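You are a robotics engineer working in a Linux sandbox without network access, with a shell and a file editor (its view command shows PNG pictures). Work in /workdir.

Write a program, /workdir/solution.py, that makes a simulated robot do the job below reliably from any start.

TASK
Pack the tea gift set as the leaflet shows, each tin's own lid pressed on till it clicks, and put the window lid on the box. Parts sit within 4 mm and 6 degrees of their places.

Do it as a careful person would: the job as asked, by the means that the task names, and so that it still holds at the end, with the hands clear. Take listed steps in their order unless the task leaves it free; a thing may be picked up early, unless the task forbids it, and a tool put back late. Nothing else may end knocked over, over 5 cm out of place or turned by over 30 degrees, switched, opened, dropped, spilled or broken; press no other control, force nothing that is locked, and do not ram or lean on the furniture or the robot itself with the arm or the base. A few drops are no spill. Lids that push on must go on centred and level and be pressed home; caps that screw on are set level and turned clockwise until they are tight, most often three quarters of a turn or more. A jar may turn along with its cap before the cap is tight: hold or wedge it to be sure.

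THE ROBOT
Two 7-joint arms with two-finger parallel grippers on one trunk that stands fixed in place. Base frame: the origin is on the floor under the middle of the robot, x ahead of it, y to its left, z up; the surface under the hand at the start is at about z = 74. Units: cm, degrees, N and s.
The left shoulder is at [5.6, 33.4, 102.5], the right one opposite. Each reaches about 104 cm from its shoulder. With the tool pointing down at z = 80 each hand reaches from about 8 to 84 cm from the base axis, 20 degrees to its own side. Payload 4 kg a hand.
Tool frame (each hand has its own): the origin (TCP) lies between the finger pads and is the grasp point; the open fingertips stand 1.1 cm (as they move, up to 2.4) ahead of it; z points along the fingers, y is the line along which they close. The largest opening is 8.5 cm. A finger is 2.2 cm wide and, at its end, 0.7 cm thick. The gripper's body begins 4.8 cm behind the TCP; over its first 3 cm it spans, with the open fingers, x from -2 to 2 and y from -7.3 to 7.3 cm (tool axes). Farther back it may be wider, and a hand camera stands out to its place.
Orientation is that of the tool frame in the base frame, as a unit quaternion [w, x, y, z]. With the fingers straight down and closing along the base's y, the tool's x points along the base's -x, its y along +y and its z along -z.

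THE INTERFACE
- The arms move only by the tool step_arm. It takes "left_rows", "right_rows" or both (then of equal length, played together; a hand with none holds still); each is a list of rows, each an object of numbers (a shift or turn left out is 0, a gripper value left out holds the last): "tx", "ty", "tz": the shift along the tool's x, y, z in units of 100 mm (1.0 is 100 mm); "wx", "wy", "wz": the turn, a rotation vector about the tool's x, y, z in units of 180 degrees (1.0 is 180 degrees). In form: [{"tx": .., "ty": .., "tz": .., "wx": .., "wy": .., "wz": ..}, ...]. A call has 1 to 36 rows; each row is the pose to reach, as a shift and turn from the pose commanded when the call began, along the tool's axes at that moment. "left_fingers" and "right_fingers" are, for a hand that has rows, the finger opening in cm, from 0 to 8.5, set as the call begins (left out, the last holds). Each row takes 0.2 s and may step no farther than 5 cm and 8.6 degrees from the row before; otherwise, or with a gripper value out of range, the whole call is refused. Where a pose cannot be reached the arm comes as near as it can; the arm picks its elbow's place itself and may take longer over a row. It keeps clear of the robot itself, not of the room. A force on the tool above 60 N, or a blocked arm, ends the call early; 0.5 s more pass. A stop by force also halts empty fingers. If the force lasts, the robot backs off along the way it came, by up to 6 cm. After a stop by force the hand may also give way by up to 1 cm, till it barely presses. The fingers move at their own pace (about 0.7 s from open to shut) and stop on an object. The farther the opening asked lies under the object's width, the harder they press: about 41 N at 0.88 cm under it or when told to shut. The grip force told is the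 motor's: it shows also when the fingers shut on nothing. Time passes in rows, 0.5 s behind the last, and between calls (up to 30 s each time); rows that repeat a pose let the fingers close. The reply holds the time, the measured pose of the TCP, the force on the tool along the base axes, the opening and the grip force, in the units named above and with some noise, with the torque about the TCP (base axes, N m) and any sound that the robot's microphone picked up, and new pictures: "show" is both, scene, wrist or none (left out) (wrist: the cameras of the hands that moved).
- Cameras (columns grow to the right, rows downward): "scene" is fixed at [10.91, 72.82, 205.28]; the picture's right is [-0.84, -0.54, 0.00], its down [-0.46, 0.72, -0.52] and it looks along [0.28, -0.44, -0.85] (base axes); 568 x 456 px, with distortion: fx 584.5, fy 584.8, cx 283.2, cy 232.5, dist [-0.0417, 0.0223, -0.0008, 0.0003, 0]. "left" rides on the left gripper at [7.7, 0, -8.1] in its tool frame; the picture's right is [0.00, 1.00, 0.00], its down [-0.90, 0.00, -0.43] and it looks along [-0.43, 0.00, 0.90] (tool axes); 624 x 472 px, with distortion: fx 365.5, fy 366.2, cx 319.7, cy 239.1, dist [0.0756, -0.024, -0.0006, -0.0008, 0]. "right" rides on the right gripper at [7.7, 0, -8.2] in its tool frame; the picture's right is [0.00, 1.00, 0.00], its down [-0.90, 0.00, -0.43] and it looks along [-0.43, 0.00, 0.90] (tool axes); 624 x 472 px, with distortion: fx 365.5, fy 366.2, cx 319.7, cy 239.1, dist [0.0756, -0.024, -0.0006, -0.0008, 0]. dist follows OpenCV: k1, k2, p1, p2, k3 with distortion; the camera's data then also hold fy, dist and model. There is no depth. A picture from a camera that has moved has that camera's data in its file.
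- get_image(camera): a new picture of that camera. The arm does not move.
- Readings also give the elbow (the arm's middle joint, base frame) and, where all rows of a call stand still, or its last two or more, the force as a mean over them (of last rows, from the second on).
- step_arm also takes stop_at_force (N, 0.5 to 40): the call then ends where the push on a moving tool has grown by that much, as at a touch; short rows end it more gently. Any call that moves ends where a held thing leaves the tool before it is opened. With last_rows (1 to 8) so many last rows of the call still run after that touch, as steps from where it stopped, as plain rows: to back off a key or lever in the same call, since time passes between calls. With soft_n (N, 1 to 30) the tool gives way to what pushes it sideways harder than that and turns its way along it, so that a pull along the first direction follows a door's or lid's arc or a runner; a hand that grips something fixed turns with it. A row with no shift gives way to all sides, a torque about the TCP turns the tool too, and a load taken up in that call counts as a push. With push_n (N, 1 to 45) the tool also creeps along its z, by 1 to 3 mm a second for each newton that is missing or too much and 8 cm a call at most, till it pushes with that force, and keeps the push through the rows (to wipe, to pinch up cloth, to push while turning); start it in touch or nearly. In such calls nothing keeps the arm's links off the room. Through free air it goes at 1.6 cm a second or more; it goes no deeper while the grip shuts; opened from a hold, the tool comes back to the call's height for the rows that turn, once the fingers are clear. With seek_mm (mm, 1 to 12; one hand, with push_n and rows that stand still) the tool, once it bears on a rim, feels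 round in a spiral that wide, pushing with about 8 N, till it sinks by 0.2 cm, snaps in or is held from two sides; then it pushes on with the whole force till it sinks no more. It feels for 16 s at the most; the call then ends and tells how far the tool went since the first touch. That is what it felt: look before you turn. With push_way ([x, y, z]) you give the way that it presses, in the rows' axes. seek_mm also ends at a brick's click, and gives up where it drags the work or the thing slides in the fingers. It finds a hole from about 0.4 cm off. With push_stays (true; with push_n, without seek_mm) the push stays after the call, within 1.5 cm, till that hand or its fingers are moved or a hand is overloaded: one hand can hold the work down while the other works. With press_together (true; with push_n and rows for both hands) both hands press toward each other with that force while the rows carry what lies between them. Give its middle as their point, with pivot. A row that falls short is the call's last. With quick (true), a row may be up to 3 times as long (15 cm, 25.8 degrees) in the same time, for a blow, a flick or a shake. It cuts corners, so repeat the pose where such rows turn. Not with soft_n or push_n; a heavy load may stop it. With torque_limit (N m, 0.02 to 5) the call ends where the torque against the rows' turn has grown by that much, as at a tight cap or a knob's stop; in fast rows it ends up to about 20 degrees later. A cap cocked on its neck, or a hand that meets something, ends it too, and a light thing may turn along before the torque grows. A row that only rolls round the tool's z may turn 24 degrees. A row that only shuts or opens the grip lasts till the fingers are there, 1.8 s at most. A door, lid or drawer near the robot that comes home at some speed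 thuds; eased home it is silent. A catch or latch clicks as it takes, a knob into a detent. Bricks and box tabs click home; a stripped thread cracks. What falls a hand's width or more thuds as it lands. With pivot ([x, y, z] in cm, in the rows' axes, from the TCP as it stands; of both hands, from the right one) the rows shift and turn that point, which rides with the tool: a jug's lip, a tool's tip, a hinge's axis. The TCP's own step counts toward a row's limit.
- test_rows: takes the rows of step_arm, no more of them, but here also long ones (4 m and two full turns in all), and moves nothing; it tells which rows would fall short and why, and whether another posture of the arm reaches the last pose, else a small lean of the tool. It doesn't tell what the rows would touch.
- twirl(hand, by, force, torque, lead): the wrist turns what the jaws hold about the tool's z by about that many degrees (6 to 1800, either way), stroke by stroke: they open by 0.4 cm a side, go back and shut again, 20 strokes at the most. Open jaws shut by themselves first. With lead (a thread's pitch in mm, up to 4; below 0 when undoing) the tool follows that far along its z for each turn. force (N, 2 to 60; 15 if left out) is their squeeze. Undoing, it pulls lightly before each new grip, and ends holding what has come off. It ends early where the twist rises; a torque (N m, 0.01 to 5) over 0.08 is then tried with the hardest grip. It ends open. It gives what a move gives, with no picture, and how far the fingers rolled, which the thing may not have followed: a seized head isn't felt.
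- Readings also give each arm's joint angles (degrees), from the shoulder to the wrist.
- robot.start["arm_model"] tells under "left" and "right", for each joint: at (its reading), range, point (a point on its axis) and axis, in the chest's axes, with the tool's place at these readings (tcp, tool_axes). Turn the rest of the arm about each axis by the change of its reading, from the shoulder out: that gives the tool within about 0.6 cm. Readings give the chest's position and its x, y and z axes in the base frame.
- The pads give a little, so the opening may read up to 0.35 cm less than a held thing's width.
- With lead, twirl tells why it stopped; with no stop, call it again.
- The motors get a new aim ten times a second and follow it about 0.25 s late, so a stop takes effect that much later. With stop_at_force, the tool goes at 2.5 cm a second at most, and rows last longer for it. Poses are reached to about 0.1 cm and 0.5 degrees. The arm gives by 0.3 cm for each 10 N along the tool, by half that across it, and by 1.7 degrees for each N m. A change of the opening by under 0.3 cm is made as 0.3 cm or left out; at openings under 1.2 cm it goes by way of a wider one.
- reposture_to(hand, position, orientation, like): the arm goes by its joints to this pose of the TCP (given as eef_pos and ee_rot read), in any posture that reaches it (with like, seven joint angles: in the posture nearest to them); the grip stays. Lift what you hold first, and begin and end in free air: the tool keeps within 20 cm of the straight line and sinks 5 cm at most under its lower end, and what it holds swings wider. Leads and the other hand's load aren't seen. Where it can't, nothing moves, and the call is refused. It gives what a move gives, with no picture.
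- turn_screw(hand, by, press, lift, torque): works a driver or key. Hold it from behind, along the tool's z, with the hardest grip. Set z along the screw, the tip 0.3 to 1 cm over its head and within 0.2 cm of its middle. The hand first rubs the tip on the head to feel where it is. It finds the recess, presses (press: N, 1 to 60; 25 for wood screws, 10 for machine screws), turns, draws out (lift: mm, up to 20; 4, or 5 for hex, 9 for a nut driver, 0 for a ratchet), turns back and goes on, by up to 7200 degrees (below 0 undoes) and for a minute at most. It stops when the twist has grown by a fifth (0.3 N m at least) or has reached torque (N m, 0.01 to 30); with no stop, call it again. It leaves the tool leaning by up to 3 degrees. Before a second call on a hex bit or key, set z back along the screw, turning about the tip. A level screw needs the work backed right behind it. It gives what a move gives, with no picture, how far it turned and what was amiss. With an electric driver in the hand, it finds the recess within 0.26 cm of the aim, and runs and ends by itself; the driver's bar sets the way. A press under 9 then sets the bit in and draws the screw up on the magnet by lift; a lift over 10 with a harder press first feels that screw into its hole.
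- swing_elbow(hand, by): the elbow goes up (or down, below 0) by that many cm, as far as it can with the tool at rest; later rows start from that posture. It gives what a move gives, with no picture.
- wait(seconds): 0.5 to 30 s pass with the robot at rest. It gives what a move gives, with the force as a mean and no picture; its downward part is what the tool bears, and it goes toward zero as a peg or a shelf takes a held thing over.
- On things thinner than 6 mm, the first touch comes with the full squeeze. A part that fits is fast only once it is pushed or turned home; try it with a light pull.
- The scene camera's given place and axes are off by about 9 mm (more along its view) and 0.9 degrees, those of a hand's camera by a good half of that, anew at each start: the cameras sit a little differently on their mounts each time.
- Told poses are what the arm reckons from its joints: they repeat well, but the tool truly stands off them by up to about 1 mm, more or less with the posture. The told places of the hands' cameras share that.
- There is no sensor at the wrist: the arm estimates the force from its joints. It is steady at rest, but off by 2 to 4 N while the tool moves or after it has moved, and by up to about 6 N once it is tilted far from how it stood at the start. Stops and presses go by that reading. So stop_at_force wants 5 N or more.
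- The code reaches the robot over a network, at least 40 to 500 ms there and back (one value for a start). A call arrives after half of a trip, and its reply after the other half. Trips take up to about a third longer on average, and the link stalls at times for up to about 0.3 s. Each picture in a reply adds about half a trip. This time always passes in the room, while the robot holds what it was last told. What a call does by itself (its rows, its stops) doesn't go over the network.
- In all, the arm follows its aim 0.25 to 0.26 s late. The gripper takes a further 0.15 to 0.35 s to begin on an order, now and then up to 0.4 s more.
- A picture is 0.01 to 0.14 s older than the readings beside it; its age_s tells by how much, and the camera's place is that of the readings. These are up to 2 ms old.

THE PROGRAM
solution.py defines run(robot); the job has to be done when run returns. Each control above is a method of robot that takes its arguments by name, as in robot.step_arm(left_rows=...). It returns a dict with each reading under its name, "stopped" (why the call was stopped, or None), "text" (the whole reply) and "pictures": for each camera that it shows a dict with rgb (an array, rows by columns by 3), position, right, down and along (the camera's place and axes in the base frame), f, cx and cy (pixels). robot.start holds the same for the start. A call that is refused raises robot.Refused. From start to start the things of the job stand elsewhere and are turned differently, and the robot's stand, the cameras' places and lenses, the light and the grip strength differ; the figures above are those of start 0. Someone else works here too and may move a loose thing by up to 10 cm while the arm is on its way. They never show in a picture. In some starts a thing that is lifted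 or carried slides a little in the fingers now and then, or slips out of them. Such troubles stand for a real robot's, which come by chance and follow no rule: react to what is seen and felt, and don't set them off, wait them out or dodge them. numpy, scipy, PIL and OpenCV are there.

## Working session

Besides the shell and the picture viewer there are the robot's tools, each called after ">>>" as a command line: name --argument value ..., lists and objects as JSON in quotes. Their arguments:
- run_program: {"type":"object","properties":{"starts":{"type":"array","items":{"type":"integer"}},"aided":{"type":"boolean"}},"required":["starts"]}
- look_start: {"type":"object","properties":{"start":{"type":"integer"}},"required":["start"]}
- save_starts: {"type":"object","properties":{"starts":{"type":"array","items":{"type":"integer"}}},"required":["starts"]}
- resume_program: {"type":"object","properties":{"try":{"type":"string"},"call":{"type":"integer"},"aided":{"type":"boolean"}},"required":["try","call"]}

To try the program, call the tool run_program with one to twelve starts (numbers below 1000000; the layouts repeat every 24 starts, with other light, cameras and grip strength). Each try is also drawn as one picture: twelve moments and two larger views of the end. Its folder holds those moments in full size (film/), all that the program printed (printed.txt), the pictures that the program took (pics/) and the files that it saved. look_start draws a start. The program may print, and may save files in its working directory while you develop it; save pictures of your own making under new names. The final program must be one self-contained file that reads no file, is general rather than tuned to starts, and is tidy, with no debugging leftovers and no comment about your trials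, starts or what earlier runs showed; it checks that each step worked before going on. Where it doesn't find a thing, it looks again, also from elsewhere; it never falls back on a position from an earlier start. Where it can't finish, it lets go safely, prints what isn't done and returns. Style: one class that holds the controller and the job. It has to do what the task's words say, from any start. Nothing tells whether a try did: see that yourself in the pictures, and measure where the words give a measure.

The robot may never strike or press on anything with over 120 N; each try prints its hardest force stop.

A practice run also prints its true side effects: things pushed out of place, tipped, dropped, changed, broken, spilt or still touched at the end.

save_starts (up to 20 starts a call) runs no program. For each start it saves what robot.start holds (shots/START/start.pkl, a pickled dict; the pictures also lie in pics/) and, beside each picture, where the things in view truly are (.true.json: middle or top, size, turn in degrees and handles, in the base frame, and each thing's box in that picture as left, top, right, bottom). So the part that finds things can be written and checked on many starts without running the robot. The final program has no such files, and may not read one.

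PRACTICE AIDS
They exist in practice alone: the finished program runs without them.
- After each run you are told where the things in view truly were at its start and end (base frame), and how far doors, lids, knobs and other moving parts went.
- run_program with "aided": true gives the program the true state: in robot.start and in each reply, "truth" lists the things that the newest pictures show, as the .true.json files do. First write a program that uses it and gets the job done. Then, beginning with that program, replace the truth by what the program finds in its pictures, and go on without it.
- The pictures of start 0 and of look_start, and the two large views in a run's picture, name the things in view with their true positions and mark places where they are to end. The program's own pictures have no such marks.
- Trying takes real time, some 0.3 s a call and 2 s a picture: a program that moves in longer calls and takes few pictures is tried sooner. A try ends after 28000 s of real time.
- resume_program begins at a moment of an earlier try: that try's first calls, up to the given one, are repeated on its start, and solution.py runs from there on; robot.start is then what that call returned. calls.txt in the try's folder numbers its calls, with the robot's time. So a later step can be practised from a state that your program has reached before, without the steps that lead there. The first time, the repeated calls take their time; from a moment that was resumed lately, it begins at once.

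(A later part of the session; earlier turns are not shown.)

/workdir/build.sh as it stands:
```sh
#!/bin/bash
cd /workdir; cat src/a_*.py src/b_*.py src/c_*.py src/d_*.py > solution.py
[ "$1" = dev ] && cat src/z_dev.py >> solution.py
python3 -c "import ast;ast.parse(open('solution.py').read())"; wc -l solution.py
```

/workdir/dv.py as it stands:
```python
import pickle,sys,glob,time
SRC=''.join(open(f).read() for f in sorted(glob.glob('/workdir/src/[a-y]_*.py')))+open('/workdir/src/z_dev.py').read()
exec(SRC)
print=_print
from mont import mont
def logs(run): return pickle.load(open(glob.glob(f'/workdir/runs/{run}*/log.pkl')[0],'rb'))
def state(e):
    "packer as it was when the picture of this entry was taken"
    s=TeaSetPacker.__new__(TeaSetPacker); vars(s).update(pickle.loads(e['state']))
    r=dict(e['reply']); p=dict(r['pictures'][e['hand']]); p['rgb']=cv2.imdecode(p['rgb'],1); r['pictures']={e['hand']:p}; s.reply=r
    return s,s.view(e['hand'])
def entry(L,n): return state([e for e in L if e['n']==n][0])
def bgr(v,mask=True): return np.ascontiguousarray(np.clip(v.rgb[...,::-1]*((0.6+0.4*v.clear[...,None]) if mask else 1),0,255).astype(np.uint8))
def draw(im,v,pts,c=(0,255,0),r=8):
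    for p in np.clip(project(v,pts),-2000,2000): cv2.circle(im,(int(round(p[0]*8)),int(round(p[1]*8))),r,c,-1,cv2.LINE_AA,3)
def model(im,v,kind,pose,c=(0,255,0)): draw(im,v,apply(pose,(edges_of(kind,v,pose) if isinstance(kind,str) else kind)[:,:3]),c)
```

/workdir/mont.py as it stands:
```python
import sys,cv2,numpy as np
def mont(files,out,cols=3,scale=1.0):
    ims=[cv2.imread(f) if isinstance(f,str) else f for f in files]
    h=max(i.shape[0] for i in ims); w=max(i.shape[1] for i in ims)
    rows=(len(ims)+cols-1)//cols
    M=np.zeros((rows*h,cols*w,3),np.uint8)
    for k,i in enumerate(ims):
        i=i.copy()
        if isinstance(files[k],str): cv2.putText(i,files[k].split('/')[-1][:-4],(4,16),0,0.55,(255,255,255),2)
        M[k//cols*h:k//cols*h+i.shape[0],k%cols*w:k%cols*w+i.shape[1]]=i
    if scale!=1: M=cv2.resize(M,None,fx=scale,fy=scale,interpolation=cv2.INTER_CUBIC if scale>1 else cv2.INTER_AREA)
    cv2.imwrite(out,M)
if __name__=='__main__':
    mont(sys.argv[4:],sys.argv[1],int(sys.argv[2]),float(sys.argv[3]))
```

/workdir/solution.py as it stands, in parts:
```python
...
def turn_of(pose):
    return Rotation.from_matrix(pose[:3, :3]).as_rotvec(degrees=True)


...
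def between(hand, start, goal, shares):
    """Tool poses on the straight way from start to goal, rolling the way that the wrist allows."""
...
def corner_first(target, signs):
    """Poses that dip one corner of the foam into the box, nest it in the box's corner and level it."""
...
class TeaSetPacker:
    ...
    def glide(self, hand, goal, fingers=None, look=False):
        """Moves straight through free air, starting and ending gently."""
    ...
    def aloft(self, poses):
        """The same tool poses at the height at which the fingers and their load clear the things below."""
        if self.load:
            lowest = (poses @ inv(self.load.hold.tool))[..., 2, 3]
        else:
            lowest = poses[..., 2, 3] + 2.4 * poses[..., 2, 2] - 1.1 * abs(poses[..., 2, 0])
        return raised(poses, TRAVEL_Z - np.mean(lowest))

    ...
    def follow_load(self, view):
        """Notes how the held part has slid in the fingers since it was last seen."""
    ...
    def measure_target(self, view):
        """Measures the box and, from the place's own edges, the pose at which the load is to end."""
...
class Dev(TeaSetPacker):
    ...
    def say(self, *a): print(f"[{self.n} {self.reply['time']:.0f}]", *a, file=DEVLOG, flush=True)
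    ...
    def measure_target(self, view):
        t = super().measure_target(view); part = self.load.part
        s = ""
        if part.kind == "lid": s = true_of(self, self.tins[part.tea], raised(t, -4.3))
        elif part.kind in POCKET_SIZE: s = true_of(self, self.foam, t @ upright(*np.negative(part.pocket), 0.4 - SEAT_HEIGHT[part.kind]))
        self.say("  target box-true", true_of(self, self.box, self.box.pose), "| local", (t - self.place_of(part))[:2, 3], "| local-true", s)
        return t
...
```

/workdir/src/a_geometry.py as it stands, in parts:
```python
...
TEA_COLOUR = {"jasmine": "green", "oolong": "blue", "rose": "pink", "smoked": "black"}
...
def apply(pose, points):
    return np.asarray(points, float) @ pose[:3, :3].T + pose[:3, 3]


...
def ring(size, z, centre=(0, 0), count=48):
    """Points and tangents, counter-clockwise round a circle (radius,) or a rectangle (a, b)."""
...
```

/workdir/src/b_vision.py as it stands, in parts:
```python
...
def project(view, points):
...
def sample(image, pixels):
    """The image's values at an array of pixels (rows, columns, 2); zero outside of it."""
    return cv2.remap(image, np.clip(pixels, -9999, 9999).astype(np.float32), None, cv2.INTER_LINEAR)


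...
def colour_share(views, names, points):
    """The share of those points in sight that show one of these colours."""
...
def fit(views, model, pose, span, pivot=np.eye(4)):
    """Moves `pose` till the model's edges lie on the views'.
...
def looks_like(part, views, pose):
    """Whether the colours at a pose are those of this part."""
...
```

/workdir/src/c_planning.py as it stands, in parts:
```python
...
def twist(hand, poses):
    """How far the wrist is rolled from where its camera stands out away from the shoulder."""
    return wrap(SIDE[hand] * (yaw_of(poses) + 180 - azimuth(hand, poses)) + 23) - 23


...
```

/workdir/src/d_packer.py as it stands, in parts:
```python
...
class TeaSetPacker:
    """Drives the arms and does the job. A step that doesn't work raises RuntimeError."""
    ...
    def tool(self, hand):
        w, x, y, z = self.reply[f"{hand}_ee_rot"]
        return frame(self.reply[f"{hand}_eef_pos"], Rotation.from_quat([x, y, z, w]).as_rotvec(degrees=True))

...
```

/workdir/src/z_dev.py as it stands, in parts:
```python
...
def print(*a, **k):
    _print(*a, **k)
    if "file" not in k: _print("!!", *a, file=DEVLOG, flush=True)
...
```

View /workdir/view/a.png

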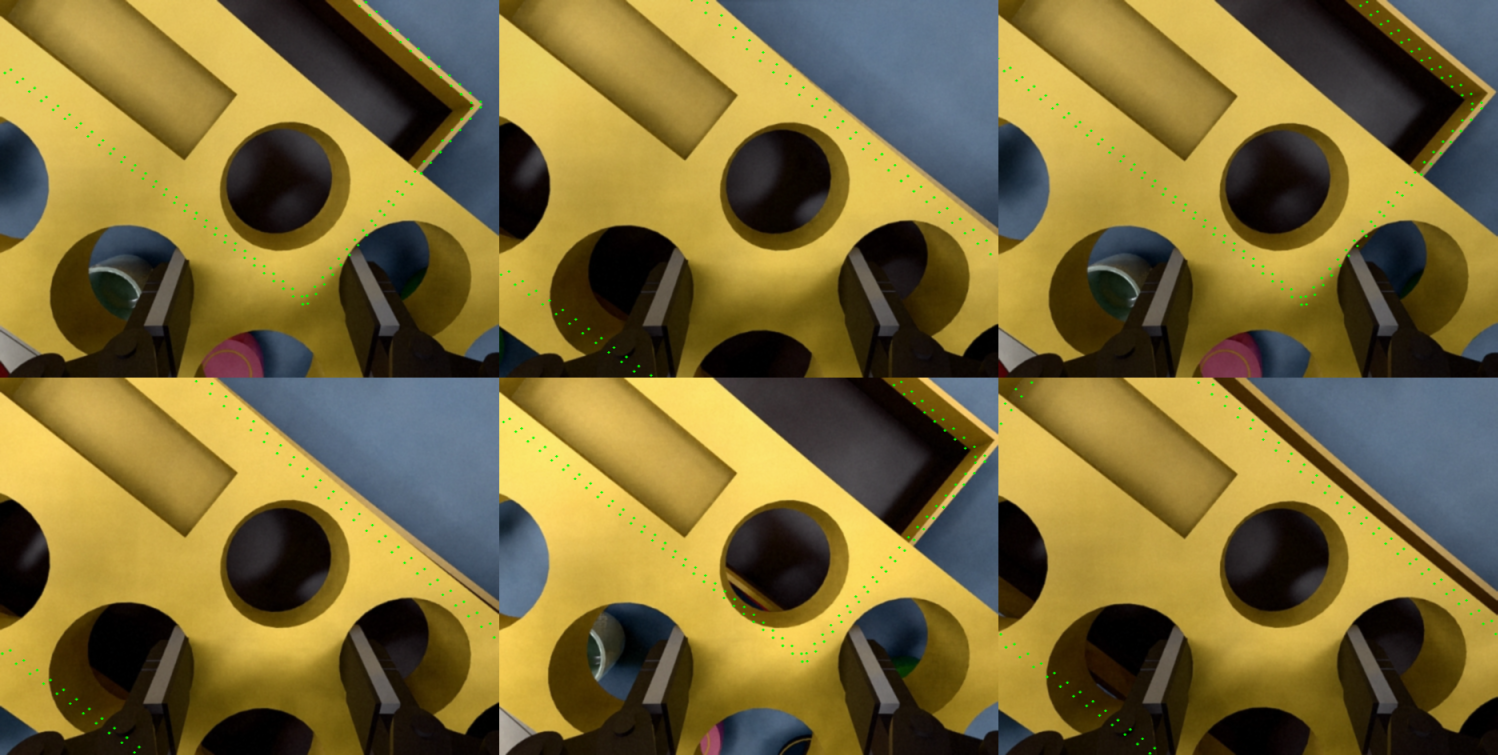

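```bash
cd /workdir && cat > t10.py <<'E'
import pickle,glob,numpy as np
np.set_printoptions(precision=2,suppress=True,linewidth=170)
for i in range(24):
    s=pickle.load(open(f'shots/{i}/start.pkl','rb'))
    print(i,s['left_eef_pos'],np.round(s['left_ee_rot'],2),s['left_joint angles'],s['right_eef_pos'],s['right_joint angles'])
print(s['arm_model'])
E
python3 t10.py; grep -o "joint 6.*" runs/016_start104/dev.txt | head -2; grep -n "out of reach" runs/016_start102/dev.txt | cut -c1-600; grep -c "out of reach" runs/016*/dev.txt
```

```text
0 [45.54, 29.67, 106.69] [0. 0. 1. 0.] [-42.4, 26.6, -72.1, 87.4, 25.4, 84.4, 149.7] [53.4, -9.85, 98.24] [8.0, 36.4, -33.1, 73.0, 19.6, 76.1, 139.4]
1 [50.36, 20.22, 100.47] [0. 0. 1. 0.] [-10.0, 28.3, -40.8, 84.4, 18.8, 74.3, 147.5] [48.9, -23.73, 101.83] [-25.9, 31.3, -61.6, 86.9, 27.9, 78.4, 142.1]
2 [52.9, 28.06, 98.63] [0. 0. 1. 0.] [-30.5, 40.3, -66.4, 84.3, 37.1, 79.4, 142.4] [42.88, -16.67, 108.48] [-9.0, 17.6, -45.1, 83.7, 12.4, 83.8, 143.9]
3 [49.1, 23.29, 103.0] [0. 0. 1. 0.] [-22.2, 28.5, -55.2, 84.8, 23.6, 79.0, 145.8] [43.51, -14.91, 106.02] [-3.2, 19.3, -40.5, 85.4, 12.6, 79.9, 141.9]
4 [50.49, 19.95, 104.97] [ 0.  0.  1. -0.] [-4.6, 24.9, -32.5, 78.0, 13.1, 80.8, 152.6] [48.38, -24.92, 104.68] [-31.6, 33.6, -72.4, 84.3, 31.9, 85.1, 139.4]
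5 [50.44, 29.48, 99.24] [0. 0. 1. 0.] [-32.1, 33.0, -59.4, 88.8, 29.1, 74.9, 149.1] [50.36, -20.51, 100.21] [-15.5, 31.2, -50.7, 84.9, 24.5, 75.4, 142.8]
6 [50.21, 20.73, 100.91] [0. 0. 1. 0.] [-11.3, 27.9, -41.9, 84.4, 18.9, 74.9, 147.8] [49.08, -23.37, 102.55] [-25.9, 32.1, -63.5, 85.3, 28.8, 80.3, 141.0]
7 [50.68, 19.68, 104.64] [0. 0. 1. 0.] [-8.2, 26.9, -39.9, 77.9, 17.1, 81.3, 148.8] [47.74, -26.17, 108.69] [-33.5, 29.9, -72.0, 79.7, 28.4, 90.0, 143.9]
8 [46.35, 28.31, 106.97] [0. 0. 1. 0.] [-34.9, 23.3, -61.2, 85.4, 20.4, 83.3, 153.3] [51.78, -16.47, 100.03] [-4.9, 32.0, -41.5, 80.0, 21.1, 75.8, 142.7]
9 [48.77, 23.9, 99.79] [0. 0. 1. 0.] [-11.9, 23.8, -34.4, 90.1, 13.9, 70.4, 155.0] [42.28, -18.22, 107.02] [-14.0, 16.6, -48.0, 88.2, 12.4, 80.5, 145.2]
10 [50.67, 19.55, 98.77] [0. 0. 1. 0.] [-2.8, 27.4, -30.0, 85.7, 14.1, 70.7, 151.0] [49.76, -21.83, 104.82] [-19.8, 29.6, -56.4, 80.2, 24.5, 83.0, 144.0]
11 [44.07, 13.2, 104.55] [0. 0. 1. 0.] [6.3, 19.6, -29.6, 85.6, 9.8, 77.4, 143.3] [47.13, -27.13, 104.98] [-37.9, 35.2, -79.7, 86.5, 34.6, 87.0, 138.2]
12 [51.28, 18.08, 101.48] [ 0.  0.  1. -0.] [-10.0, 31.6, -47.3, 80.1, 23.2, 78.1, 142.3] [41.24, -20.38, 108.4] [-27.5, 17.4, -62.8, 88.7, 15.5, 83.3, 144.0]
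13 [51.05, 18.65, 104.52] [0. 0. 1. 0.] [-6.0, 27.6, -38.6, 76.7, 17.1, 81.4, 148.0] [45.14, -30.24, 107.79] [-46.4, 32.6, -84.8, 86.4, 32.4, 90.1, 142.8]
14 [43.82, 13.9, 106.86] [ 0.  0.  1. -0.] [4.9, 18.2, -30.4, 83.1, 9.2, 81.1, 144.6] [46.72, -27.73, 103.97] [-39.9, 36.7, -82.2, 88.9, 36.4, 86.2, 136.7]
15 [52.78, 13.15, 100.23] [ 0. -0.  1.  0.] [4.0, 32.9, -33.2, 75.1, 17.8, 77.1, 143.1] [49.11, -23.25, 104.7] [-26.4, 32.2, -66.4, 82.2, 29.5, 84.4, 140.6]
16 [41.89, 19.02, 107.86] [ 0.  0.  1. -0.] [-4.3, 12.5, -32.0, 88.3, 6.7, 80.9, 151.9] [49.91, -21.56, 103.14] [-18.6, 30.0, -54.4, 82.2, 24.5, 80.3, 143.8]
17 [49.76, 21.79, 104.83] [0. 0. 1. 0.] [-7.9, 23.5, -33.7, 80.6, 12.9, 79.8, 154.2] [48.68, -24.22, 105.84] [-28.2, 30.6, -66.3, 81.8, 27.9, 85.3, 142.8]
18 [49.15, 22.92, 100.66] [ 0.  0.  1. -0.] [-10.2, 24.0, -34.1, 87.9, 13.8, 72.2, 154.3] [42.74, -16.93, 106.18] [-9.3, 17.8, -44.5, 87.8, 12.5, 79.5, 143.9]
19 [54.78, 30.54, 98.17] [ 0. -0.  1.  0.] [-23.7, 34.5, -45.5, 81.5, 24.9, 74.3, 156.5] [49.46, -22.63, 101.9] [-23.4, 31.9, -60.4, 85.3, 27.9, 79.0, 141.4]
20 [49.72, 21.85, 101.53] [0. 0. 1. 0.] [-17.1, 28.8, -49.6, 84.9, 22.2, 76.5, 145.8] [52.41, -14.15, 100.05] [-1.0, 33.7, -40.3, 76.7, 21.5, 77.1, 140.9]
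21 [54.48, 31.08, 99.69] [ 0. -0.  1.  0.] [-33.2, 42.5, -68.6, 80.1, 39.3, 83.4, 145.7] [42.01, -18.66, 108.08] [-13.5, 15.5, -46.2, 87.1, 11.3, 82.3, 146.7]
22 [50.03, 21.19, 102.98] [-0.  0.  1.  0.] [-8.2, 25.1, -35.5, 82.3, 14.6, 77.2, 152.1] [49.31, -22.93, 99.0] [-23.8, 33.3, -60.0, 89.3, 29.6, 74.6, 139.9]
23 [52.58, 13.9, 98.63] [0. 0. 1. 0.] [1.8, 33.4, -35.1, 78.1, 19.2, 74.4, 142.4] [49.71, -21.92, 99.38] [-20.4, 32.4, -56.0, 87.6, 27.4, 74.8, 141.2]
{'left': {'at': [1.83, 33.42, -35.11, 78.05, 19.22, 74.41, 142.43], 'range': [[-175.0, 175.0], [-126.0, 126.0], [-175.0, 175.0], [2.0, 145.0], [-175.0, 175.0], [-117.0, 117.0], [-175.0, 175.0]], 'point': [[6.0, 33.0, -12.84], [6.02, 33.54, 0.0], [17.62, 33.8, 17.56], [28.88, 32.92, 35.32], [44.47, 20.17, 29.93], [52.55, 13.93, 27.09], [52.55, 13.91, 10.35]], 'axis': [[0.0, 0.0, -1.0], [0.0319, 0.9995, 0.0], [0.5505, -0.0176, 0.8346], [0.5059, 0.8023, -0.3168], [0.7636, -0.5874, -0.2681], [0.6098, 0.7926, 0.0003], [0.0007, -0.0002, -1.0]], 'slides': [False, False, False, False, False, False, False], 'tcp': [52.56, 13.91, -3.86], 'tool_axes': [[-1.0, 0.0, -0.0007], [0.0, 1.0, -0.0002], [0.0007, -0.0002, -1.0]]}, 'right': {'at': [-20.37, 32.36, -56.05, 87.56, 27.39, 74.79, 141.16], 'range': [[-175.0, 175.0], [-126.0, 126.0], [-175.0, 175.0], [2.0, 145.0], [-175.0, 175.0], [-117.0, 117.0], [-175.0, 175.0]], 'point': [[6.0, -33.0, -12.84], [5.81, -33.5, 0.0], [16.15, -38.02, 17.77], [26.41, -41.45, 35.83], [41.78, -28.35, 30.63], [49.73, -21.93, 27.85], [49.72, -21.92, 11.11]], 'axis': [[0.0, 0.0, 1.0], [0.348, 0.9375, 0.0], [-0.5017, 0.1863, -0.8447], [-0.4626, 0.7674, 0.444], [-0.7517, -0.605, 0.2626], [-0.627, 0.779, 0.0001], [0.0003, 0.0001, 1.0]], 'slides': [False, False, False, False, False, False, False], 'tcp':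 [49.71, -21.92, -3.1], 'tool_axes': [[-1.0, 0.0002, 0.0003], [0.0002, 1.0, -0.0001], [-0.0003, -0.0001, -1.0]]}}
joint 6, 7 at its end (1 is at the shoulder); short by 0.5 cm and 4.0 degrees)'}
joint 6, 7 at its end (1 is at the shoulder); short by 0.5 cm and 4.0 degrees)'}
94:[191 591]     left at [54.77 -1.56 81.65] e [-0.04  0.1   2.05] F [-0.7, 0.8, -0.7]  {'left hand out of reach, approached as far as the arm can': 'row 9 (row 9: joint 1 at its end (1 is at the shoulder); short by 0.3 cm and 0.0 degrees)'}
97:[193 594]     left at [55.01 -1.48 82.64] e [ 0.2   0.18 -1.66] F [-1.9, -0.1, -1.3]  {'left hand out of reach, approached as far as the arm can': 'row 2 (row 2: joint 1 at its end (1 is at the shoulder); short by 0.6 cm and 0.0 degrees)'}
114:[218 663]     left at [50.95  3.94 86.52] e [-0.65  2.39  0.02] F [2.6, 0.1, -0.8]  {'left hand out of reach, approached as far as the arm can': 'row 10 (row 10: joint 1 at its end (1 is at the shoulder); short by 1.8 cm and 1.0 degrees)'}
118:[219 664]     left at [51.26  3.95 86.51] e [-4.98  2.41  0.01] F [2.5, -0.5, -0.3]  {'left hand out of reach, approached as far as the arm can': 'row 1 (row 1: joint 1 at its end (1 is at the shoulder); short by 1.2 cm and 0.0 degrees)'}
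119:[220 664]     left at [51.26  3.95 86.51] e [-4.98  2.41  7.36] F [2.5, -0.5, -0.3]  {'left hand out of reach, approached as far as the arm can': 'row 1 (row 1: joint 1 at its end (1 is at the shoulder); short by 1.2 cm and 0.0 degrees)'}
121:[221 666]     left at [51.11  3.81 86.61] e [12.2   6.8   0.11] F [2.4, -0.4, -0.9]  {'left hand out of reach, approached as far as the arm can': 'row 2 (row 2: joint 1 at its end (1 is at the shoulder); short by 1.2 cm and 4.0 degrees)'}
122:[222 666]     left at [51.11  3.81 86.61] e [12.2   6.8   7.81] F [2.4, -0.4, -0.9]  {'left hand out of reach, approached as far as the arm can': 'row 2 (row 2: joint 1 at its end (1 is at the shoulder); short by 1.2 cm and 4.0 degrees)'}
124:[223 668]     left at [50.82  3.72 86.59] e [11.91  6.71  0.09] F [1.8, -0.6, -0.7]  {'left hand out of reach, approached as far as the arm can': 'row 2 (row 2: joint 1 at its end (1 is at the shoulder); short by 1.2 cm and 4.0 degrees)'}
125:[224 668]     left at [50.82  3.72 86.59] e [11.91  6.71  7.79] F [1.8, -0.6, -0.7]  {'left hand out of reach, approached as far as the arm can': 'row 2 (row 2: joint 1 at its end (1 is at the shoulder); short by 1.2 cm and 4.0 degrees)'}
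runs/016_start102/dev.txt:9
runs/016_start103/dev.txt:0
runs/016_start104/dev.txt:3
runs/016_start105/dev.txt:2
runs/016_start106/dev.txt:12
runs/016_start107/dev.txt:0
runs/016_start108/dev.txt:3
runs/016_start109/dev.txt:0
```

```bash
cd /workdir && cat > t10.py <<'E'
from dv import *
for run,hand,lo,hi in (('016_start102','left',0,224),('016_start106','right',0,200)):
    L=logs(run); print(run)
    for e in L:
        r=e['reply']
        if e['hand']==hand and lo<=e['n']<=hi and (e['n']<30 or e['n']>(150 if hand=='left' else 0)): 
            s=TeaSetPacker.__new__(TeaSetPacker); s.reply=r; T=s.tool(hand)
            print(e['n'],T[:3,3].round(0),'tw',round(float(twist(hand,T))),'tilt',round(np.degrees(np.arccos(-T[2,2]))),np.round(r[hand+'_joint angles']).astype(int),np.round(r[hand+'_elbow']))
E
python3 t10.py; grep -n "out of reach" runs/016_start106/dev.txt | cut -c1-260|head -4;  grep -n "out of reach" runs/016_start105/dev.txt | cut -c1-260
```

```text
016_start102
2 [ 39.  45. 111.] tw -20 tilt 26 [-34 -12  -1 110 -16  61  38] [ -1.  29. 144.]
3 [ 69.  45. 111.] tw -11 tilt 26 [-18  28  -7  64  -2  64  13] [ 24.  40. 140.]
4 [ 69.  13. 111.] tw 18 tilt 26 [ 20  31  -4  57  12  68 -25] [ 27.  26. 138.]
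5 [ 39.  13. 111.] tw 32 tilt 26 [ 34  -4 -11 104  19  63 -52] [  4.  35. 144.]
6 [ 58.  -5. 101.] tw 72 tilt 10 [ 38  48  -7  39  15  90 -78] [ 31.  14. 131.]
7 [57. -0. 93.] tw -21 tilt 15 [ 10  41 -35  78  22  54   8] [ 33.  29. 134.]
8 [58. -4. 99.] tw -109 tilt 0 [ 24  57 -46  36  37  96  96] [ 38.  20. 126.]
19 [68. 41. 84.] tw -31 tilt 21 [-29  48 -27  84  13  34  27] [ 33.  48. 131.]
22 [68. 41. 77.] tw -31 tilt 20 [-27  54 -24  86  14  27  27] [ 36.  49. 128.]
26 [65.  7. 84.] tw -117 tilt 20 [  7  75 -53  27  32  96 112] [ 46.  29. 114.]
152 [57. -2. 81.] tw -91 tilt 21 [ 26  57   4  62 -27  68 114] [ 38.  18. 125.]
154 [61. 10. 84.] tw -105 tilt 21 [ 15  55   5  61 -24  75 124] [ 39.  25. 127.]
158 [56. -2. 81.] tw -90 tilt 19 [ 27  55   4  68 -25  63 113] [ 37.  18. 127.]
165 [ 39.  45. 111.] tw -20 tilt 26 [  4 -14  28 110  -4  59  26] [ -4.  34. 143.]
166 [ 69.  45. 111.] tw -10 tilt 26 [  2  28  29  65 -24  66  26] [ 26.  33. 139.]
167 [ 69.  13. 111.] tw 18 tilt 26 [ 38  32  32  59 -11  68 -12] [ 24.  20. 138.]
168 [ 39.  13. 111.] tw 32 tilt 26 [ 70  -6  22 105  23  64 -55] [  5.  37. 144.]
175 [62. 33. 84.] tw -50 tilt 21 [132 -59 114  95  50  47  20] [ 31.  59. 125.]
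178 [62. 33. 77.] tw -50 tilt 21 [135 -65 120  97  57  40  18] [ 34.  59. 121.]
182 [60. 11. 84.] tw -100 tilt 21 [163 -74 100  68  51  81  76] [ 45.  44. 114.]
186 [55. -1. 81.] tw -88 tilt 19 [174 -75 104  74  55  70  63] [ 46.  36. 114.]
188 [59. 10. 84.] tw -100 tilt 20 [162 -74 100  69  52  80  76] [ 45.  44. 115.]
192 [55. -2. 80.] tw -86 tilt 26 [175 -85  91  64  60  84  62] [ 48.  36. 107.]
194 [60. 11. 84.] tw -100 tilt 21 [163 -78  94  67  57  85  74] [ 46.  44. 112.]
198 [54. -2. 77.] tw -85 tilt 22 [173 -82  98  74  62  72  59] [ 48.  37. 109.]
213 [43. 29. 84.] tw -23 tilt 1 [139 -47 110 119  55  57 -29] [ 30.  52. 132.]
216 [43. 29. 79.] tw -23 tilt 0 [143 -51 117 122  63  51 -35] [ 33.  51. 129.]
218 [51.  4. 87.] tw 16 tilt 0 [175 -70  92  84  70  89 -62] [ 45.  35. 117.]
016_start106
11 [ 39. -45. 111.] tw -19 tilt 26 [-80 -14 -35 109 -28  66  52] [  4. -23. 143.]
12 [ 69. -45. 111.] tw -11 tilt 26 [-35  33 -42  63  22  66  -2] [ 24. -46. 138.]
13 [ 69. -13. 111.] tw 18 tilt 26 [  6  35 -35  56  34  73 -36] [ 30. -31. 137.]
14 [ 39. -13. 111.] tw 32 tilt 26 [ -1  -5 -42 103  16  62 -47] [  2. -34. 144.]
15 [ 58.  -0. 101.] tw 72 tilt 10 [ 25  47 -33  48  33  90 -88] [ 34. -21. 132.]
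16 [57. -5. 93.] tw -21 tilt 15 [ -6  47 -60  83  44  59  -9] [ 36. -37. 131.]
17 [59. -1. 99.] tw -109 tilt 1 [ 12  60 -72  46  56  99  85] [ 42. -26. 124.]
39 [ 77. -32.  84.] tw -17 tilt 28 [-26  59 -47  74  50  37 -11] [ 38. -49. 124.]
42 [ 78. -32.  79.] tw -17 tilt 28 [-25  63 -44  76  53  32 -14] [ 39. -49. 122.]
45 [57.  4. 87.] tw -9 tilt 28 [  8  47 -44  94  57  30 -34] [ 36. -30. 132.]
47 [62.  9. 80.] tw -9 tilt 28 [ 14  58 -39  82  59  29 -32] [ 41. -25. 125.]
62 [ 72. -14.  84.] tw -8 tilt 7 [  1  65 -44  49  42  71 -10] [ 44. -33. 121.]
63 [ 39. -45. 111.] tw -20 tilt 26 [-130   25 -125  109   20   61    1] [ -6. -45. 141.]
64 [ 69. -45. 111.] tw -11 tilt 26 [-41  37 -58  63  34  69  -8] [ 24. -50. 136.]
65 [ 69. -13. 111.] tw 18 tilt 26 [  1  38 -49  56  44  76 -41] [ 32. -33. 136.]
66 [ 39. -13. 111.] tw 32 tilt 26 [-22  -7 -59 103  11  61 -41] [  0. -32. 144.]
73 [ 72. -14.  84.] tw -7 tilt 7 [ 10  59 -14  50  13  65   2] [ 42. -27. 124.]
74 [ 39. -45. 111.] tw -20 tilt 26 [-36 -11  -3 110 -16  61  39] [ -1. -29. 144.]
75 [ 69. -45. 111.] tw -11 tilt 25 [-19  28  -9  63  -1  64  12] [ 24. -40. 140.]
76 [ 69. -13. 111.] tw 18 tilt 25 [ 19  32  -7  57  14  68 -26] [ 27. -27. 138.]
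77 [ 39. -13. 111.] tw 32 tilt 26 [ 31  -4 -14 104  19  63 -51] [  4. -35. 144.]
84 [ 72. -14.  84.] tw -8 tilt 7 [ 22  58  17  51 -18  66  17] [ 40. -20. 124.]
85 [ 39. -45. 111.] tw -19 tilt 26 [ 12 -16  32 111   0  58  21] [ -5. -36. 143.]
86 [ 69. -45. 111.] tw -11 tilt 26 [  5  29  34  65 -28  68  28] [ 27. -32. 139.]
87 [ 69. -13. 111.] tw 18 tilt 26 [ 41  34  38  59 -16  68  -9] [ 24. -18. 137.]
88 [ 39. -13. 111.] tw 32 tilt 26 [ 83  -6  33 104  25  66 -57] [  6. -37. 144.]
95 [ 72. -14.  84.] tw -8 tilt 7 [175 -68 120  52  56  76 -15] [ 45. -35. 118.]
96 [ 39. -45. 111.] tw -19 tilt 26 [ 65 -37  49 111  36  71 -21] [ -4. -56. 136.]
97 [ 69. -45. 111.] tw -10 tilt 26 [131 -42 105  66  48  74 -15] [ 25. -53. 134.]
98 [ 68. -13. 111.] tw 18 tilt 26 [173 -41 116  59  54  80 -44] [ 33. -35. 135.]
99 [ 39. -13. 111.] tw 31 tilt 26 [120 -15  59 106  37  72 -69] [ 12. -41. 143.]
106 [ 72. -14.  84.] tw -8 tilt 7 [172 -76 101  52  74  84 -20] [ 46. -37. 114.]
109 [ 73. -14.  79.] tw -8 tilt 7 [172 -79 103  55  76  80 -21] [ 47. -38. 111.]
111 [58. -7. 87.] tw -13 tilt 7 [170 -69  96  81  72  81 -30] [ 45. -38. 118.]
113 [62. -4. 87.] tw -13 tilt 8 [175 -74  92  70  78  87 -25] [ 46. -35. 114.]
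115 [58. -7. 87.] tw -13 tilt 7 [170 -73  90  82  77  86 -32] [ 46. -39. 115.]
117 [63. -4. 87.] tw -12 tilt 8 [175 -75  91  69  79  88 -26] [ 46. -35. 114.]
119 [58. -7. 87.] tw -13 tilt 7 [170 -73  90  81  77  86 -32] [ 46. -39. 115.]
121 [63. -4. 86.] tw -12 tilt 7 [175 -75  91  69  79  88 -25] [ 46. -35. 114.]
127 [ 38. -45. 111.] tw -19 tilt 26 [ 94 -58  38 111  56  99 -48] [  9. -68. 125.]
128 [ 69. -45. 111.] tw -11 tilt 26 [132 -59  73  66  78  94 -26] [ 31. -59. 125.]
129 [ 69. -13. 111.] tw 18 tilt 26 [170 -54  86  59  81  96 -52] [ 39. -38. 128.]
130 [ 39. -13. 111.] tw 32 tilt 26 [150 -35  61 105  56  94 -91] [ 27. -44. 137.]
137 [45. -4. 84.] tw -22 tilt 0 [175 -70  94  97  70  84 -32] [ 45. -35. 118.]
140 [45. -3. 84.] tw -22 tilt 0 [176 -70  94  96  71  84 -31] [ 45. -35. 118.]
45:[112 409]     right at [62.3  -4.03 86.66] e [-0.67 -0.36  0.02] F [-0.7, -1.9, 0.8]  {'right hand out of reach, approached as far as the arm can': 'row 3 (row 3: joint 1 at its end (1 is at the shoulder); short by 0.7 cm and 0.0 degrees)'}
46:[113 410]     right at [62.42 -4.11 86.57] e [-0.55 -0.44  7.28] F [-1.6, -0.7, 0.7]  {'right hand out of reach, approached as far as the arm can': 'row 1 (row 1: joint 1 at its end (1 is at the shoulder); short by 0.8 cm and 0.0 degrees)'}
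48:[114 412]     right at [62.42 -4.19 89.39] e [-0.55 -0.52  2.75] F [-1.3, -1.1, 0.7]  {'right hand out of reach, approached as far as the arm can': 'row 2 (row 2: joint 1 at its end (1 is at the shoulder); short by 0.9 cm and 0.0 degrees)'}
52:[116 414]     right at [62.53 -4.12 86.69] e [-0.53 -0.55  0.05] F [-2.7, -2.5, -1.3]  {'right hand out of reach, approached as far as the arm can': 'row 3 (row 3: joint 1 at its end (1 is at the shoulder); short by 0.7 cm and 0.0 degrees)'}
61:[155 590]     left at [ 74.63  14.67 111.38] e [0.03 7.67 0.08] F [1.5, -1.3, -1.2]  {'left hand out of reach, approached as far as the arm can': 'row 9 (row 9: joint 1 at its end (1 is at the shoulder); short by 2.6 cm and 0.0 degrees)'}
62:[160 607]     right at [ 74.59 -14.64 111.29] e [-0.01 -7.64 -0.01] F [-0.7, 1.3, -1.8]  {'right hand out of reach, approached as far as the arm can': 'row 9 (row 9: joint 1 at its end (1 is at the shoulder); short by 2.6 cm and 0.0 degrees)'}
```

>>> save_starts --starts '[104,108]'

```text
shots/104: start.pkl, pics/000_scene.true.json, pics/000_right.true.json, pics/000_left.true.json
shots/108: start.pkl, pics/000_scene.true.json, pics/000_right.true.json, pics/000_left.true.json
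```

```bash
cd /workdir && cat > t10.py <<'E'
from dv import *
for i in (104,108):
    s=pickle.load(open(f'shots/{i}/start.pkl','rb')); print(i,s['left_eef_pos'],s['left_ee_rot'],s['left_joint angles'],s['right_eef_pos'],s['right_ee_rot'],s['right_joint angles'])
ims=[]
for run,ns,tea in (('016_start106',(62,73,140),'rose'),('016_start107',None,'jasmine')):
    L=logs(run)
    if ns is None: ns=[e['n'] for e in L if state(e)[0].foam.packed and e['reply'][e['hand']+'_eef_pos'][2]<90][:1]
    for n in ns:
        s,v=entry(L,n); p=s.tins[tea]; im=bgr(v)
        f=fit([v],'tin',p.pose,(0.8,0.8,0,0,0,0)); model(im,v,'tin',f.pose); ims.append(im[100:420,120:520])
        pose=f.pose
        face=apply(pose,np.vstack([ring((r,),5.2)[0] for r in (0.5, 0.9, 1.2)])); wall = apply(pose, np.vstack([ring((r,), z)[0] for r, z in ((2.2, 5.1), (2.35, 4.3), (2.4, 3), (2.4, 1.5))])); mouth = apply(pose, ring((1.63,), 5.2)[0])
        print(n,f.quality,looks_like(p,[v],f.pose),[round(float(colour_share([v],(c,),wall)),2) for c in TEA_COLOUR.values()],colour_share([v],('tea','black'),face),colour_share([v],('yellow',),np.vstack([face,mouth])),np.percentile(sample(v.hsv,project(v,face)[None])[0],[10,50,90],axis=0).T.ravel())
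mont(ims,'view/a.png',4,1)
E
rm -f view/a.png; python3 t10.py;  cut -c1-230 runs/016_start105/dev.txt | grep -v STOCK | head -32
```

```text
104 [59.08, 40.01, 98.19] [0.001, 0.002, 1.0, 0.001] [20.1, 40.5, 53.9, 73.4, -31.9, 81.3, -148.4] [53.46, -9.63, 101.39] [0.001, 0.0, 1.0, -0.001] [9.1, 35.2, -32.4, 68.7, 18.4, 80.9, 140.5]
108 [53.64, 8.81, 98.75] [0.001, 0.001, 1.0, 0.0] [12.1, 36.0, -27.5, 70.9, 16.3, 76.8, 141.4] [50.88, -36.71, 101.48] [0.001, 0.0, 1.0, 0.0] [29.1, 26.0, 51.8, 87.8, -20.7, 76.2, -155.2]
62 0.8636363636363636 False [0.0, 0.0, 0.64, 0.19] 0.6375054 0.0 [15.8  17.84 20.66  0.61  0.68  0.74  0.15  0.2   0.23]
73 0.875 True [0.0, 0.0, 0.64, 0.2] 0.7130263 0.0 [15.76 17.85 20.84  0.6   0.66  0.73  0.16  0.2   0.23]
140 0.9278350515463918 True [0.0, 0.0, 0.67, 0.2] 0.8948161 0.0 [15.45 17.63 18.85  0.55  0.65  0.73  0.14  0.18  0.22]
69 0.7964601769911505 False [0.69, 0.0, 0.0, 0.18] 0.48539224 0.0 [65.76 67.68 69.93  0.63  0.68  0.74  0.17  0.21  0.26]
[8 37] calib left [ 0.05  0.08  0.32 -0.22 -0.32  0.23 -0.08] [-0.06 -0.13  0.  ] dyaw -0.1 tilt 0.0/0
[17 82] calib right [-0.04  0.57 -0.92 -0.48 -0.24 -0.27  0.1 ] [ 0.22 -0.2   0.  ] dyaw -0.1 tilt 0.0/0
[17 82] TAKE foam insert left tilt 21 from [80.73 36.66 74.  ] cost 6.6
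[22 114]   load q 1.00 moved [ 0.05  0.17 -0.08] [0.  0.1 3.3] | fit [-0.11 -0.25 -0.08] dyaw -0.6 tilt 0.1/1 | before [-0.01 -0.11  0.  ] dyaw -3.9 tilt 0.1/1 gap 3.4
[25 123]     left at [78.53 32.97 77.21] e [-0.02 -0.01  0.21] F [1.3, 0.8, 1.4] ): touch 
[26 126] TAKE foam insert left tilt 21 from [78. 33. 74.] cost 6.0
[31 141]   load q 1.00 moved [ 0.15 -0.03 -0.01] [0.  0.2 0.6] | fit [-0.04 -0.1  -0.01] dyaw 0.1 tilt 0.1/0 | before [ 0.12 -0.13  0.  ] dyaw -0.5 tilt 0.2/0 gap 5.76
[33 148]   load q 1.00 moved [-0.06 -0.08 -0.03] [ 0.2  0.  -0.3] | fit [-0.15 -0.13 -0.09] dyaw 0.2 tilt 0.2/1 | before [-0.06 -0.19 -0.06] dyaw 0.5 tilt 0.0/1 gap 5.71
[33 148]   target box-true [-0.14 -0.15  0.  ] dyaw 0.0 tilt 0.0/0 | local [0. 0.] | local-true 
[36 158]     left at [63.58 -0.45 80.27] e [ 0.04 -0.11  0.55] F [-3.3, 2.6, 9.6]  
[37 160]     left at [63.63 -0.45 78.83] e [ 0.09 -0.11  1.76] F [2.7, -0.1, 0.3] : touch 
[37 160]   load NOT SEEN q 0.41 gap 5.21 [-0.38 -0.25 -0.28] dyaw -0.9 tilt 0.7/13
[39 164]   load NOT SEEN q 0.41 gap 4.37 [-0.37 -0.24 -0.21] dyaw -0.0 tilt 0.2/13
!! foam insert: it doesn't sit well in the fingers
[41 174]     left at [78.66 33.31 77.82] e [ 0.08 -0.08  1.1 ] F [1.9, -1.5, -1.2] ): touch 
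[52 212] TAKE foam insert left tilt 21 from [78.15 32.49 74.  ] cost 6.0
[56 236]     left at [78.66 33.08 78.08] e [0.08 0.02 1.33] F [1.2, 0.7, 2.2] ): touch 
!! foam insert: the fingers met something
[66 270] TAKE foam insert left tilt 28 from [84.95 29.99 74.  ] cost 8.7
[71 297]   load q 1.00 moved [ 0.18 -0.04 -0.01] [ 0.  -0.2  0.5] | fit [-0.07 -0.11 -0.01] dyaw 0.1 tilt 0.1/0 | before [ 0.1  -0.15 -0.  ] dyaw -0.4 tilt 0.1/0 gap 5.83
[73 304]   load q 0.99 moved [-0.06 -0.09 -0.07] [ 0.4  0.3 -0.2] | fit [-0.15 -0.07 -0.15] dyaw 0.2 tilt 0.8/1 | before [-0.06 -0.13 -0.07] dyaw 0.3 tilt 0.4/1 gap 5.8
[73 304]   target box-true [-0.16 -0.05  0.  ] dyaw -0.1 tilt 0.0/0 | local [0. 0.] | local-true 
[76 313]     left at [63.34 -0.44 80.58] e [ 0.09 -0.04  0.75] F [1.9, -0.8, 0.4] ): touch 
[77 315]     left at [63.36 -0.48 80.54] e [ 0.11 -0.08  3.36] F [2.3, -2.1, 0.6] : touch 
[77 315]   load q 1.00 moved [-0.07  0.14 -0.02] [ 3.7  1.3 -0.5] | fit [-0.18 -0.09 -0.1 ] dyaw 0.2 tilt 4.7/5 | before [-0.24 -0.13 -0.08] dyaw 0.7 tilt 1.5/5 gap 5.69
[79 319]   load q 0.99 moved [-0.05  0.01 -0.  ] [0.2 0.2 0.5] | fit [-0.11 -0.13 -0.13] dyaw -0.0 tilt 4.9/5 | before [-0.12 -0.18 -0.13] dyaw -0.5 tilt 4.6/5 gap 5.71
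[79 319]   target box-true [-0.14 -0.06  0.  ] dyaw 0.0 tilt 0.0/0 | local [0. 0.] | local-true 
[82 329]     left at [63.49 -0.94 80.97] e [ 0.12 -0.2   1.09] F [0.4, -0.9, 1.0] ): touch 
[83 331]     left at [63.43 -0.73 80.88] e [0.06 0.01 3.65] F [1.6, -1.2, 0.5] : touch 
[83 331]   load q 0.99 moved [ 0.09 -0.05  0.04] [-2.  -0.6  0. ] | fit [-0.16 -0.16 -0.06] dyaw -0.2 tilt 1.9/2 | before [-0.15 -0.09 -0.1 ] dyaw -0.2 tilt 0.2/2 gap 5.8
[85 335]   load q 1.00 moved [-0.   -0.    0.01] [0.  0.2 0. ] | fit [-0.15 -0.14 -0.13] dyaw 0.3 tilt 2.7/3 | before [-0.15 -0.14 -0.14] dyaw 0.2 tilt 2.6/3 gap 5.8
[85 335]   target box-true [-0.22 -0.08  0.  ] dyaw -0.3 tilt 0.0/0 | local [0. 0.] | local-true 
```

View /workdir/view/a.png

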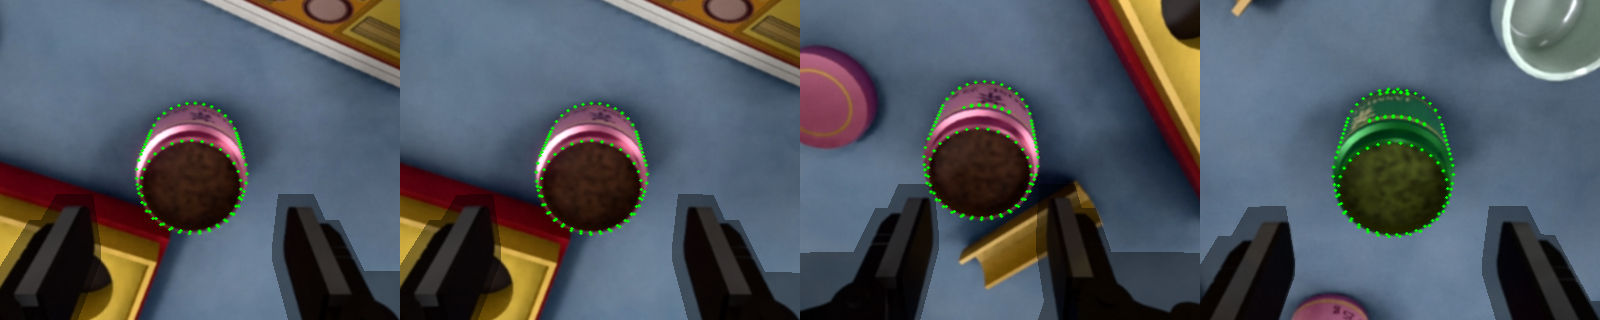

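```bash
cd /workdir && cat > resume.py <<'E'
"""usage: resume.py RUN N exp.py -> solution.py that restores the packer's state at picture N and runs exp(self)"""
import sys,base64,zlib,subprocess,pickle,glob
run,n,exp=sys.argv[1],int(sys.argv[2]),sys.argv[3]
L=pickle.load(open(glob.glob(f'/workdir/runs/{run}*/log.pkl')[0],'rb'))
st=[e for e in L if e['n']==n][0]['state']
subprocess.run(['./build.sh','dev'])
open('solution.py','a').write(f'''
import base64,zlib
{open(exp).read()}
def run(robot):
    global DEVLOG
    DEVLOG = open("dev.txt", "w")
    packer = Dev(robot)
    vars(packer).update(pickle.loads(zlib.decompress(base64.b64decode({base64.b64encode(zlib.compress(st))!r}))))
    try:
        exp(packer)
    except Exception:
        traceback.print_exc(file=__import__("sys").stdout)
    pickle.dump(packer.log, open("log.pkl", "wb"))
''')
E
cat > x1.py <<'E'
def exp(self):
    hand='left'; hold=self.load.hold; part=self.foam
    def tr(tag):
        t={q['name']:q for q in self.reply['truth']}
        e=inv(self.aim[hand])@self.tool(hand)
        self.say(tag,[(t[k]['centre'],t[k]['yaw'],t[k]['tilt']) for k in ('tea set box','foam insert') if k in t],'F',self.reply['left_ft_force'],'miss',e[:3,3],turn_of(e))
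    view=self.view(hand); self.follow_load(view); target=self.measure_target(view)
    way=corner_first(target,(-1,-1))
    self.glide(hand,self.aloft(way[0]@hold.tool)); self.glide(hand,way[0]@hold.tool)
    for k,(a,b) in enumerate(zip(way,way[1:-1])):
        for sh in (0.34,0.67,1):
            p=between(hand,a@hold.tool,b@hold.tool,[sh])[0][0]
            self.reply=self.robot.step_arm(left_rows=[dict(zip(("tx","ty","tz","wx","wy","wz"),map(float,(*(inv(self.aim[hand])@p)[:3,3]/10,*turn_of(inv(self.aim[hand])@p)/180))))],show='both')
            self.aim[hand]=p; self.n+=1; self.view(hand)
            f=p@inv(hold.tool)
            tr(f'{k} {sh} want {apply(f,(0,0,1.2))}')
E
python3 resume.py 016_start102 26 x1.py
```

```text
1302 solution.py
```

>>> resume_program --try "016_start102" --call 26 --aided true

```text
start 102: the program ran to its end; ended at 133 s after 17 calls; force stops 0; side effects: tea insert is still touched; tea insert does not stay where it was left; picture: runs/018_start102/film.png
truly, at the start (base frame, cm): tea set box middle [59.4, -3.2, 76.0], turned -90.0 degrees; foam insert middle [69.4, 41.4, 75.2], turned 26.0 degrees; jasmine tea tin middle [74.6, -11.7, 76.6], turned -148.0 degrees; oolong tea tin middle [42.8, 28.8, 76.6], turned 121.0 degrees; rose tea tin middle [43.0, -32.0, 76.6], turned 12.0 degrees; smoked tea tin middle [70.0, 18.8, 76.6], turned 71.0 degrees; tasting cup middle [37.9, 12.3, 75.9], turned 124.0 degrees; tasting cup middle [63.0, -23.2, 75.9], turned 42.0 degrees; tasting cup middle [73.7, 1.8, 75.9], turned -115.0 degrees; bamboo scoop middle [42.8, -11.9, 74.9], turned -157.0 degrees; window lid middle [62.6, -50.6, 77.2], turned 2.0 degrees; jasmine tin lid middle [61.5, 19.3,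 74.6], turned -118.0 degrees; oolong tin lid middle [53.9, -24.5, 74.6], turned 99.0 degrees; rose tin lid middle [74.2, 10.8, 74.6], turned -168.0 degrees; smoked tin lid middle [66.8, -33.7, 74.6], turned 51.0 degrees
truly, at the end (base frame, cm): tea set box middle [58.9, -3.0, 76.0], turned -88.0 degrees; foam insert middle [59.4, -3.2, 78.8], turned -90.0 degrees; jasmine tea tin middle [74.6, -11.7, 76.6], turned -148.0 degrees; oolong tea tin middle [42.8, 28.8, 76.6], turned 121.0 degrees; rose tea tin middle [43.0, -32.0, 76.6], turned 12.0 degrees; tasting cup middle [37.9, 12.3, 75.9], turned 124.0 degrees; tasting cup middle [63.0, -23.2, 75.9], turned 42.0 degrees; tasting cup middle [73.7, 1.8, 75.9], turned -115.0 degrees; bamboo scoop middle [42.8, -11.9, 74.9], turned -157.0 degrees; window lid middle [62.6, -50.6, 77.2], turned 2.0 degrees; oolong tin lid middle [53.9, -24.5, 74.6], turned 99.0 degrees; rose tin lid middle [74.2, 10.8, 74.6], turned -168.0 degrees; smoked tin lid middle [66.8, -33.7, 74.6], turned 51.0 degrees; leaflet middle [90.2, -0.5, 87.3], turned -90.0 degrees
```

```bash
cd /workdir && cut -c1-230 runs/018_start102/dev.txt; ls runs/018_start102/ runs/018_start102/pics | head -20
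```

```text
[26 116]   load q 0.99 moved [-0.1   0.02  0.06] [-0.2 -0.1 -0.2] | fit [0.04 0.08 0.05] dyaw 0.4 tilt 0.3/1 | before [ 0.02 -0.02 -0.02] dyaw 0.6 tilt 0.3/1 gap 5.72
[26 116]   target box-true [-0.02  0.02  0.  ] dyaw -0.1 tilt 0.0/0 | local [0. 0.] | local-true 
[29 120] 0 0.34 want [59.51 -3.47 80.72] [([59.4, -3.2, 76.0], -90.0, 0), ([59.5, -3.6, 80.7], -90.0, 7)] F [0.2, -0.2, -1.0] miss [ 0.02 -0.01  0.01] [-0.22  0.02 -0.03]
[30 121] 0 0.67 want [59.51 -3.47 80.33] [([59.4, -3.2, 76.0], -90.0, 0), ([59.5, -3.6, 80.3], -90.0, 7)] F [0.7, -0.6, -0.6] miss [ 0.01 -0.01  0.03] [-0.22  0.02 -0.03]
[31 122] 0 1 want [59.51 -3.47 79.93] [([59.4, -3.2, 76.0], -90.0, 0), ([59.5, -3.6, 79.9], -90.0, 7)] F [0.8, -1.1, 0.0] miss [ 0.02 -0.06 -0.01] [-0.12  0.05 -0.01]
[32 123] 1 0.34 want [59.51 -3.25 79.93] [([59.4, -3.2, 76.0], -90.0, 0), ([59.5, -3.3, 79.9], -90.0, 7)] F [1.2, -2.0, 0.4] miss [-0.02 -0.01 -0.  ] [-0.12  0.05 -0.01]
[33 124] 1 0.67 want [59.51 -3.03 79.93] [([59.4, -3.2, 76.0], -90.0, 0), ([59.5, -3.1, 79.9], -90.0, 7)] F [0.5, -1.9, -0.1] miss [-0.01  0.01  0.01] [-0.12  0.05 -0.01]
[34 125] 1 1 want [59.51 -2.82 79.93] [([59.4, -3.2, 76.0], -90.0, 0), ([59.6, -2.9, 79.9], -90.0, 7)] F [-0.4, -2.4, -0.6] miss [-0.1  -0.06  0.  ] [-0.12  0.05 -0.01]
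[35 126] 2 0.34 want [59.51 -2.82 79.66] [([59.4, -3.2, 76.0], -90.0, 0), ([59.6, -2.9, 79.6], -90.0, 7)] F [-0.7, -1.9, -0.6] miss [-0.08 -0.07 -0.02] [-0.22  0.02 -0.03]
[36 127] 2 0.67 want [59.51 -2.82 79.4 ] [([59.4, -3.2, 76.0], -90.0, 0), ([59.5, -2.9, 79.3], -90.0, 7)] F [-1.4, -2.1, -1.4] miss [ 0.02 -0.    0.01] [-0.22  0.02 -0.03]
[37 128] 2 1 want [59.51 -2.82 79.13] [([59.4, -3.2, 76.0], -90.0, 0), ([59.5, -2.9, 79.1], -90.0, 7)] F [-0.9, -2.4, -0.7] miss [-0.03 -0.03 -0.04] [-0.22  0.02 -0.03]
[38 129] 3 0.34 want [59.32 -2.82 79.13] [([59.4, -3.2, 76.0], -90.0, 0), ([59.3, -2.9, 79.1], -90.0, 7)] F [-0.5, -2.1, -1.0] miss [-0.01 -0.01 -0.03] [-0.19 -0.09 -0.02]
[39 130] 3 0.67 want [59.14 -2.82 79.13] [([58.9, -3.0, 76.0], -88.0, 0), ([59.2, -2.9, 79.1], -90.0, 7)] F [-0.7, -2.2, -1.0] miss [-0.09 -0.04 -0.02] [-0.09  0.06 -0.16]
[40 130] 3 1 want [58.96 -2.82 79.13] [([58.9, -3.0, 76.0], -88.0, 0), ([59.0, -3.0, 79.1], -90.0, 7)] F [-0.1, -1.6, -1.5] miss [-0.05 -0.1   0.03] [-0.12  0.05 -0.01]
[41 131] 4 0.34 want [59.03 -2.86 78.71] [([58.9, -3.0, 76.0], -88.0, 0), ([59.1, -2.9, 78.8], -90.0, 5)] F [-1.8, -1.3, 1.1] miss [ 0.01 -0.07 -0.13] [-0.14 -0.27 -0.05]
[42 132] 4 0.67 want [59.09 -2.91 78.3 ] [([58.9, -3.0, 76.0], -88.0, 0), ([59.2, -3.1, 78.8], -90.0, 4)] F [-3.8, 0.7, 10.4] miss [ 0.12 -0.17 -0.47] [ 0.62 -0.87  0.02]
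[43 133] 4 1 want [59.15 -2.95 77.9 ] [([58.9, -3.0, 76.0], -88.0, 0), ([59.4, -3.2, 78.8], -90.0, 3)] F [-3.8, 2.5, 14.5] miss [ 0.29 -0.23 -0.91] [ 1.5  -0.99  0.55]
runs/018_start102/:
calls.txt
dev.txt
film
film.png
log.pkl
pics
printed.txt
solution.py

runs/018_start102/pics:
041_left.json
041_left.png
044_left.json
044_left.png
044_scene.json
044_scene.png
045_left.json
045_left.png
045_scene.json
```

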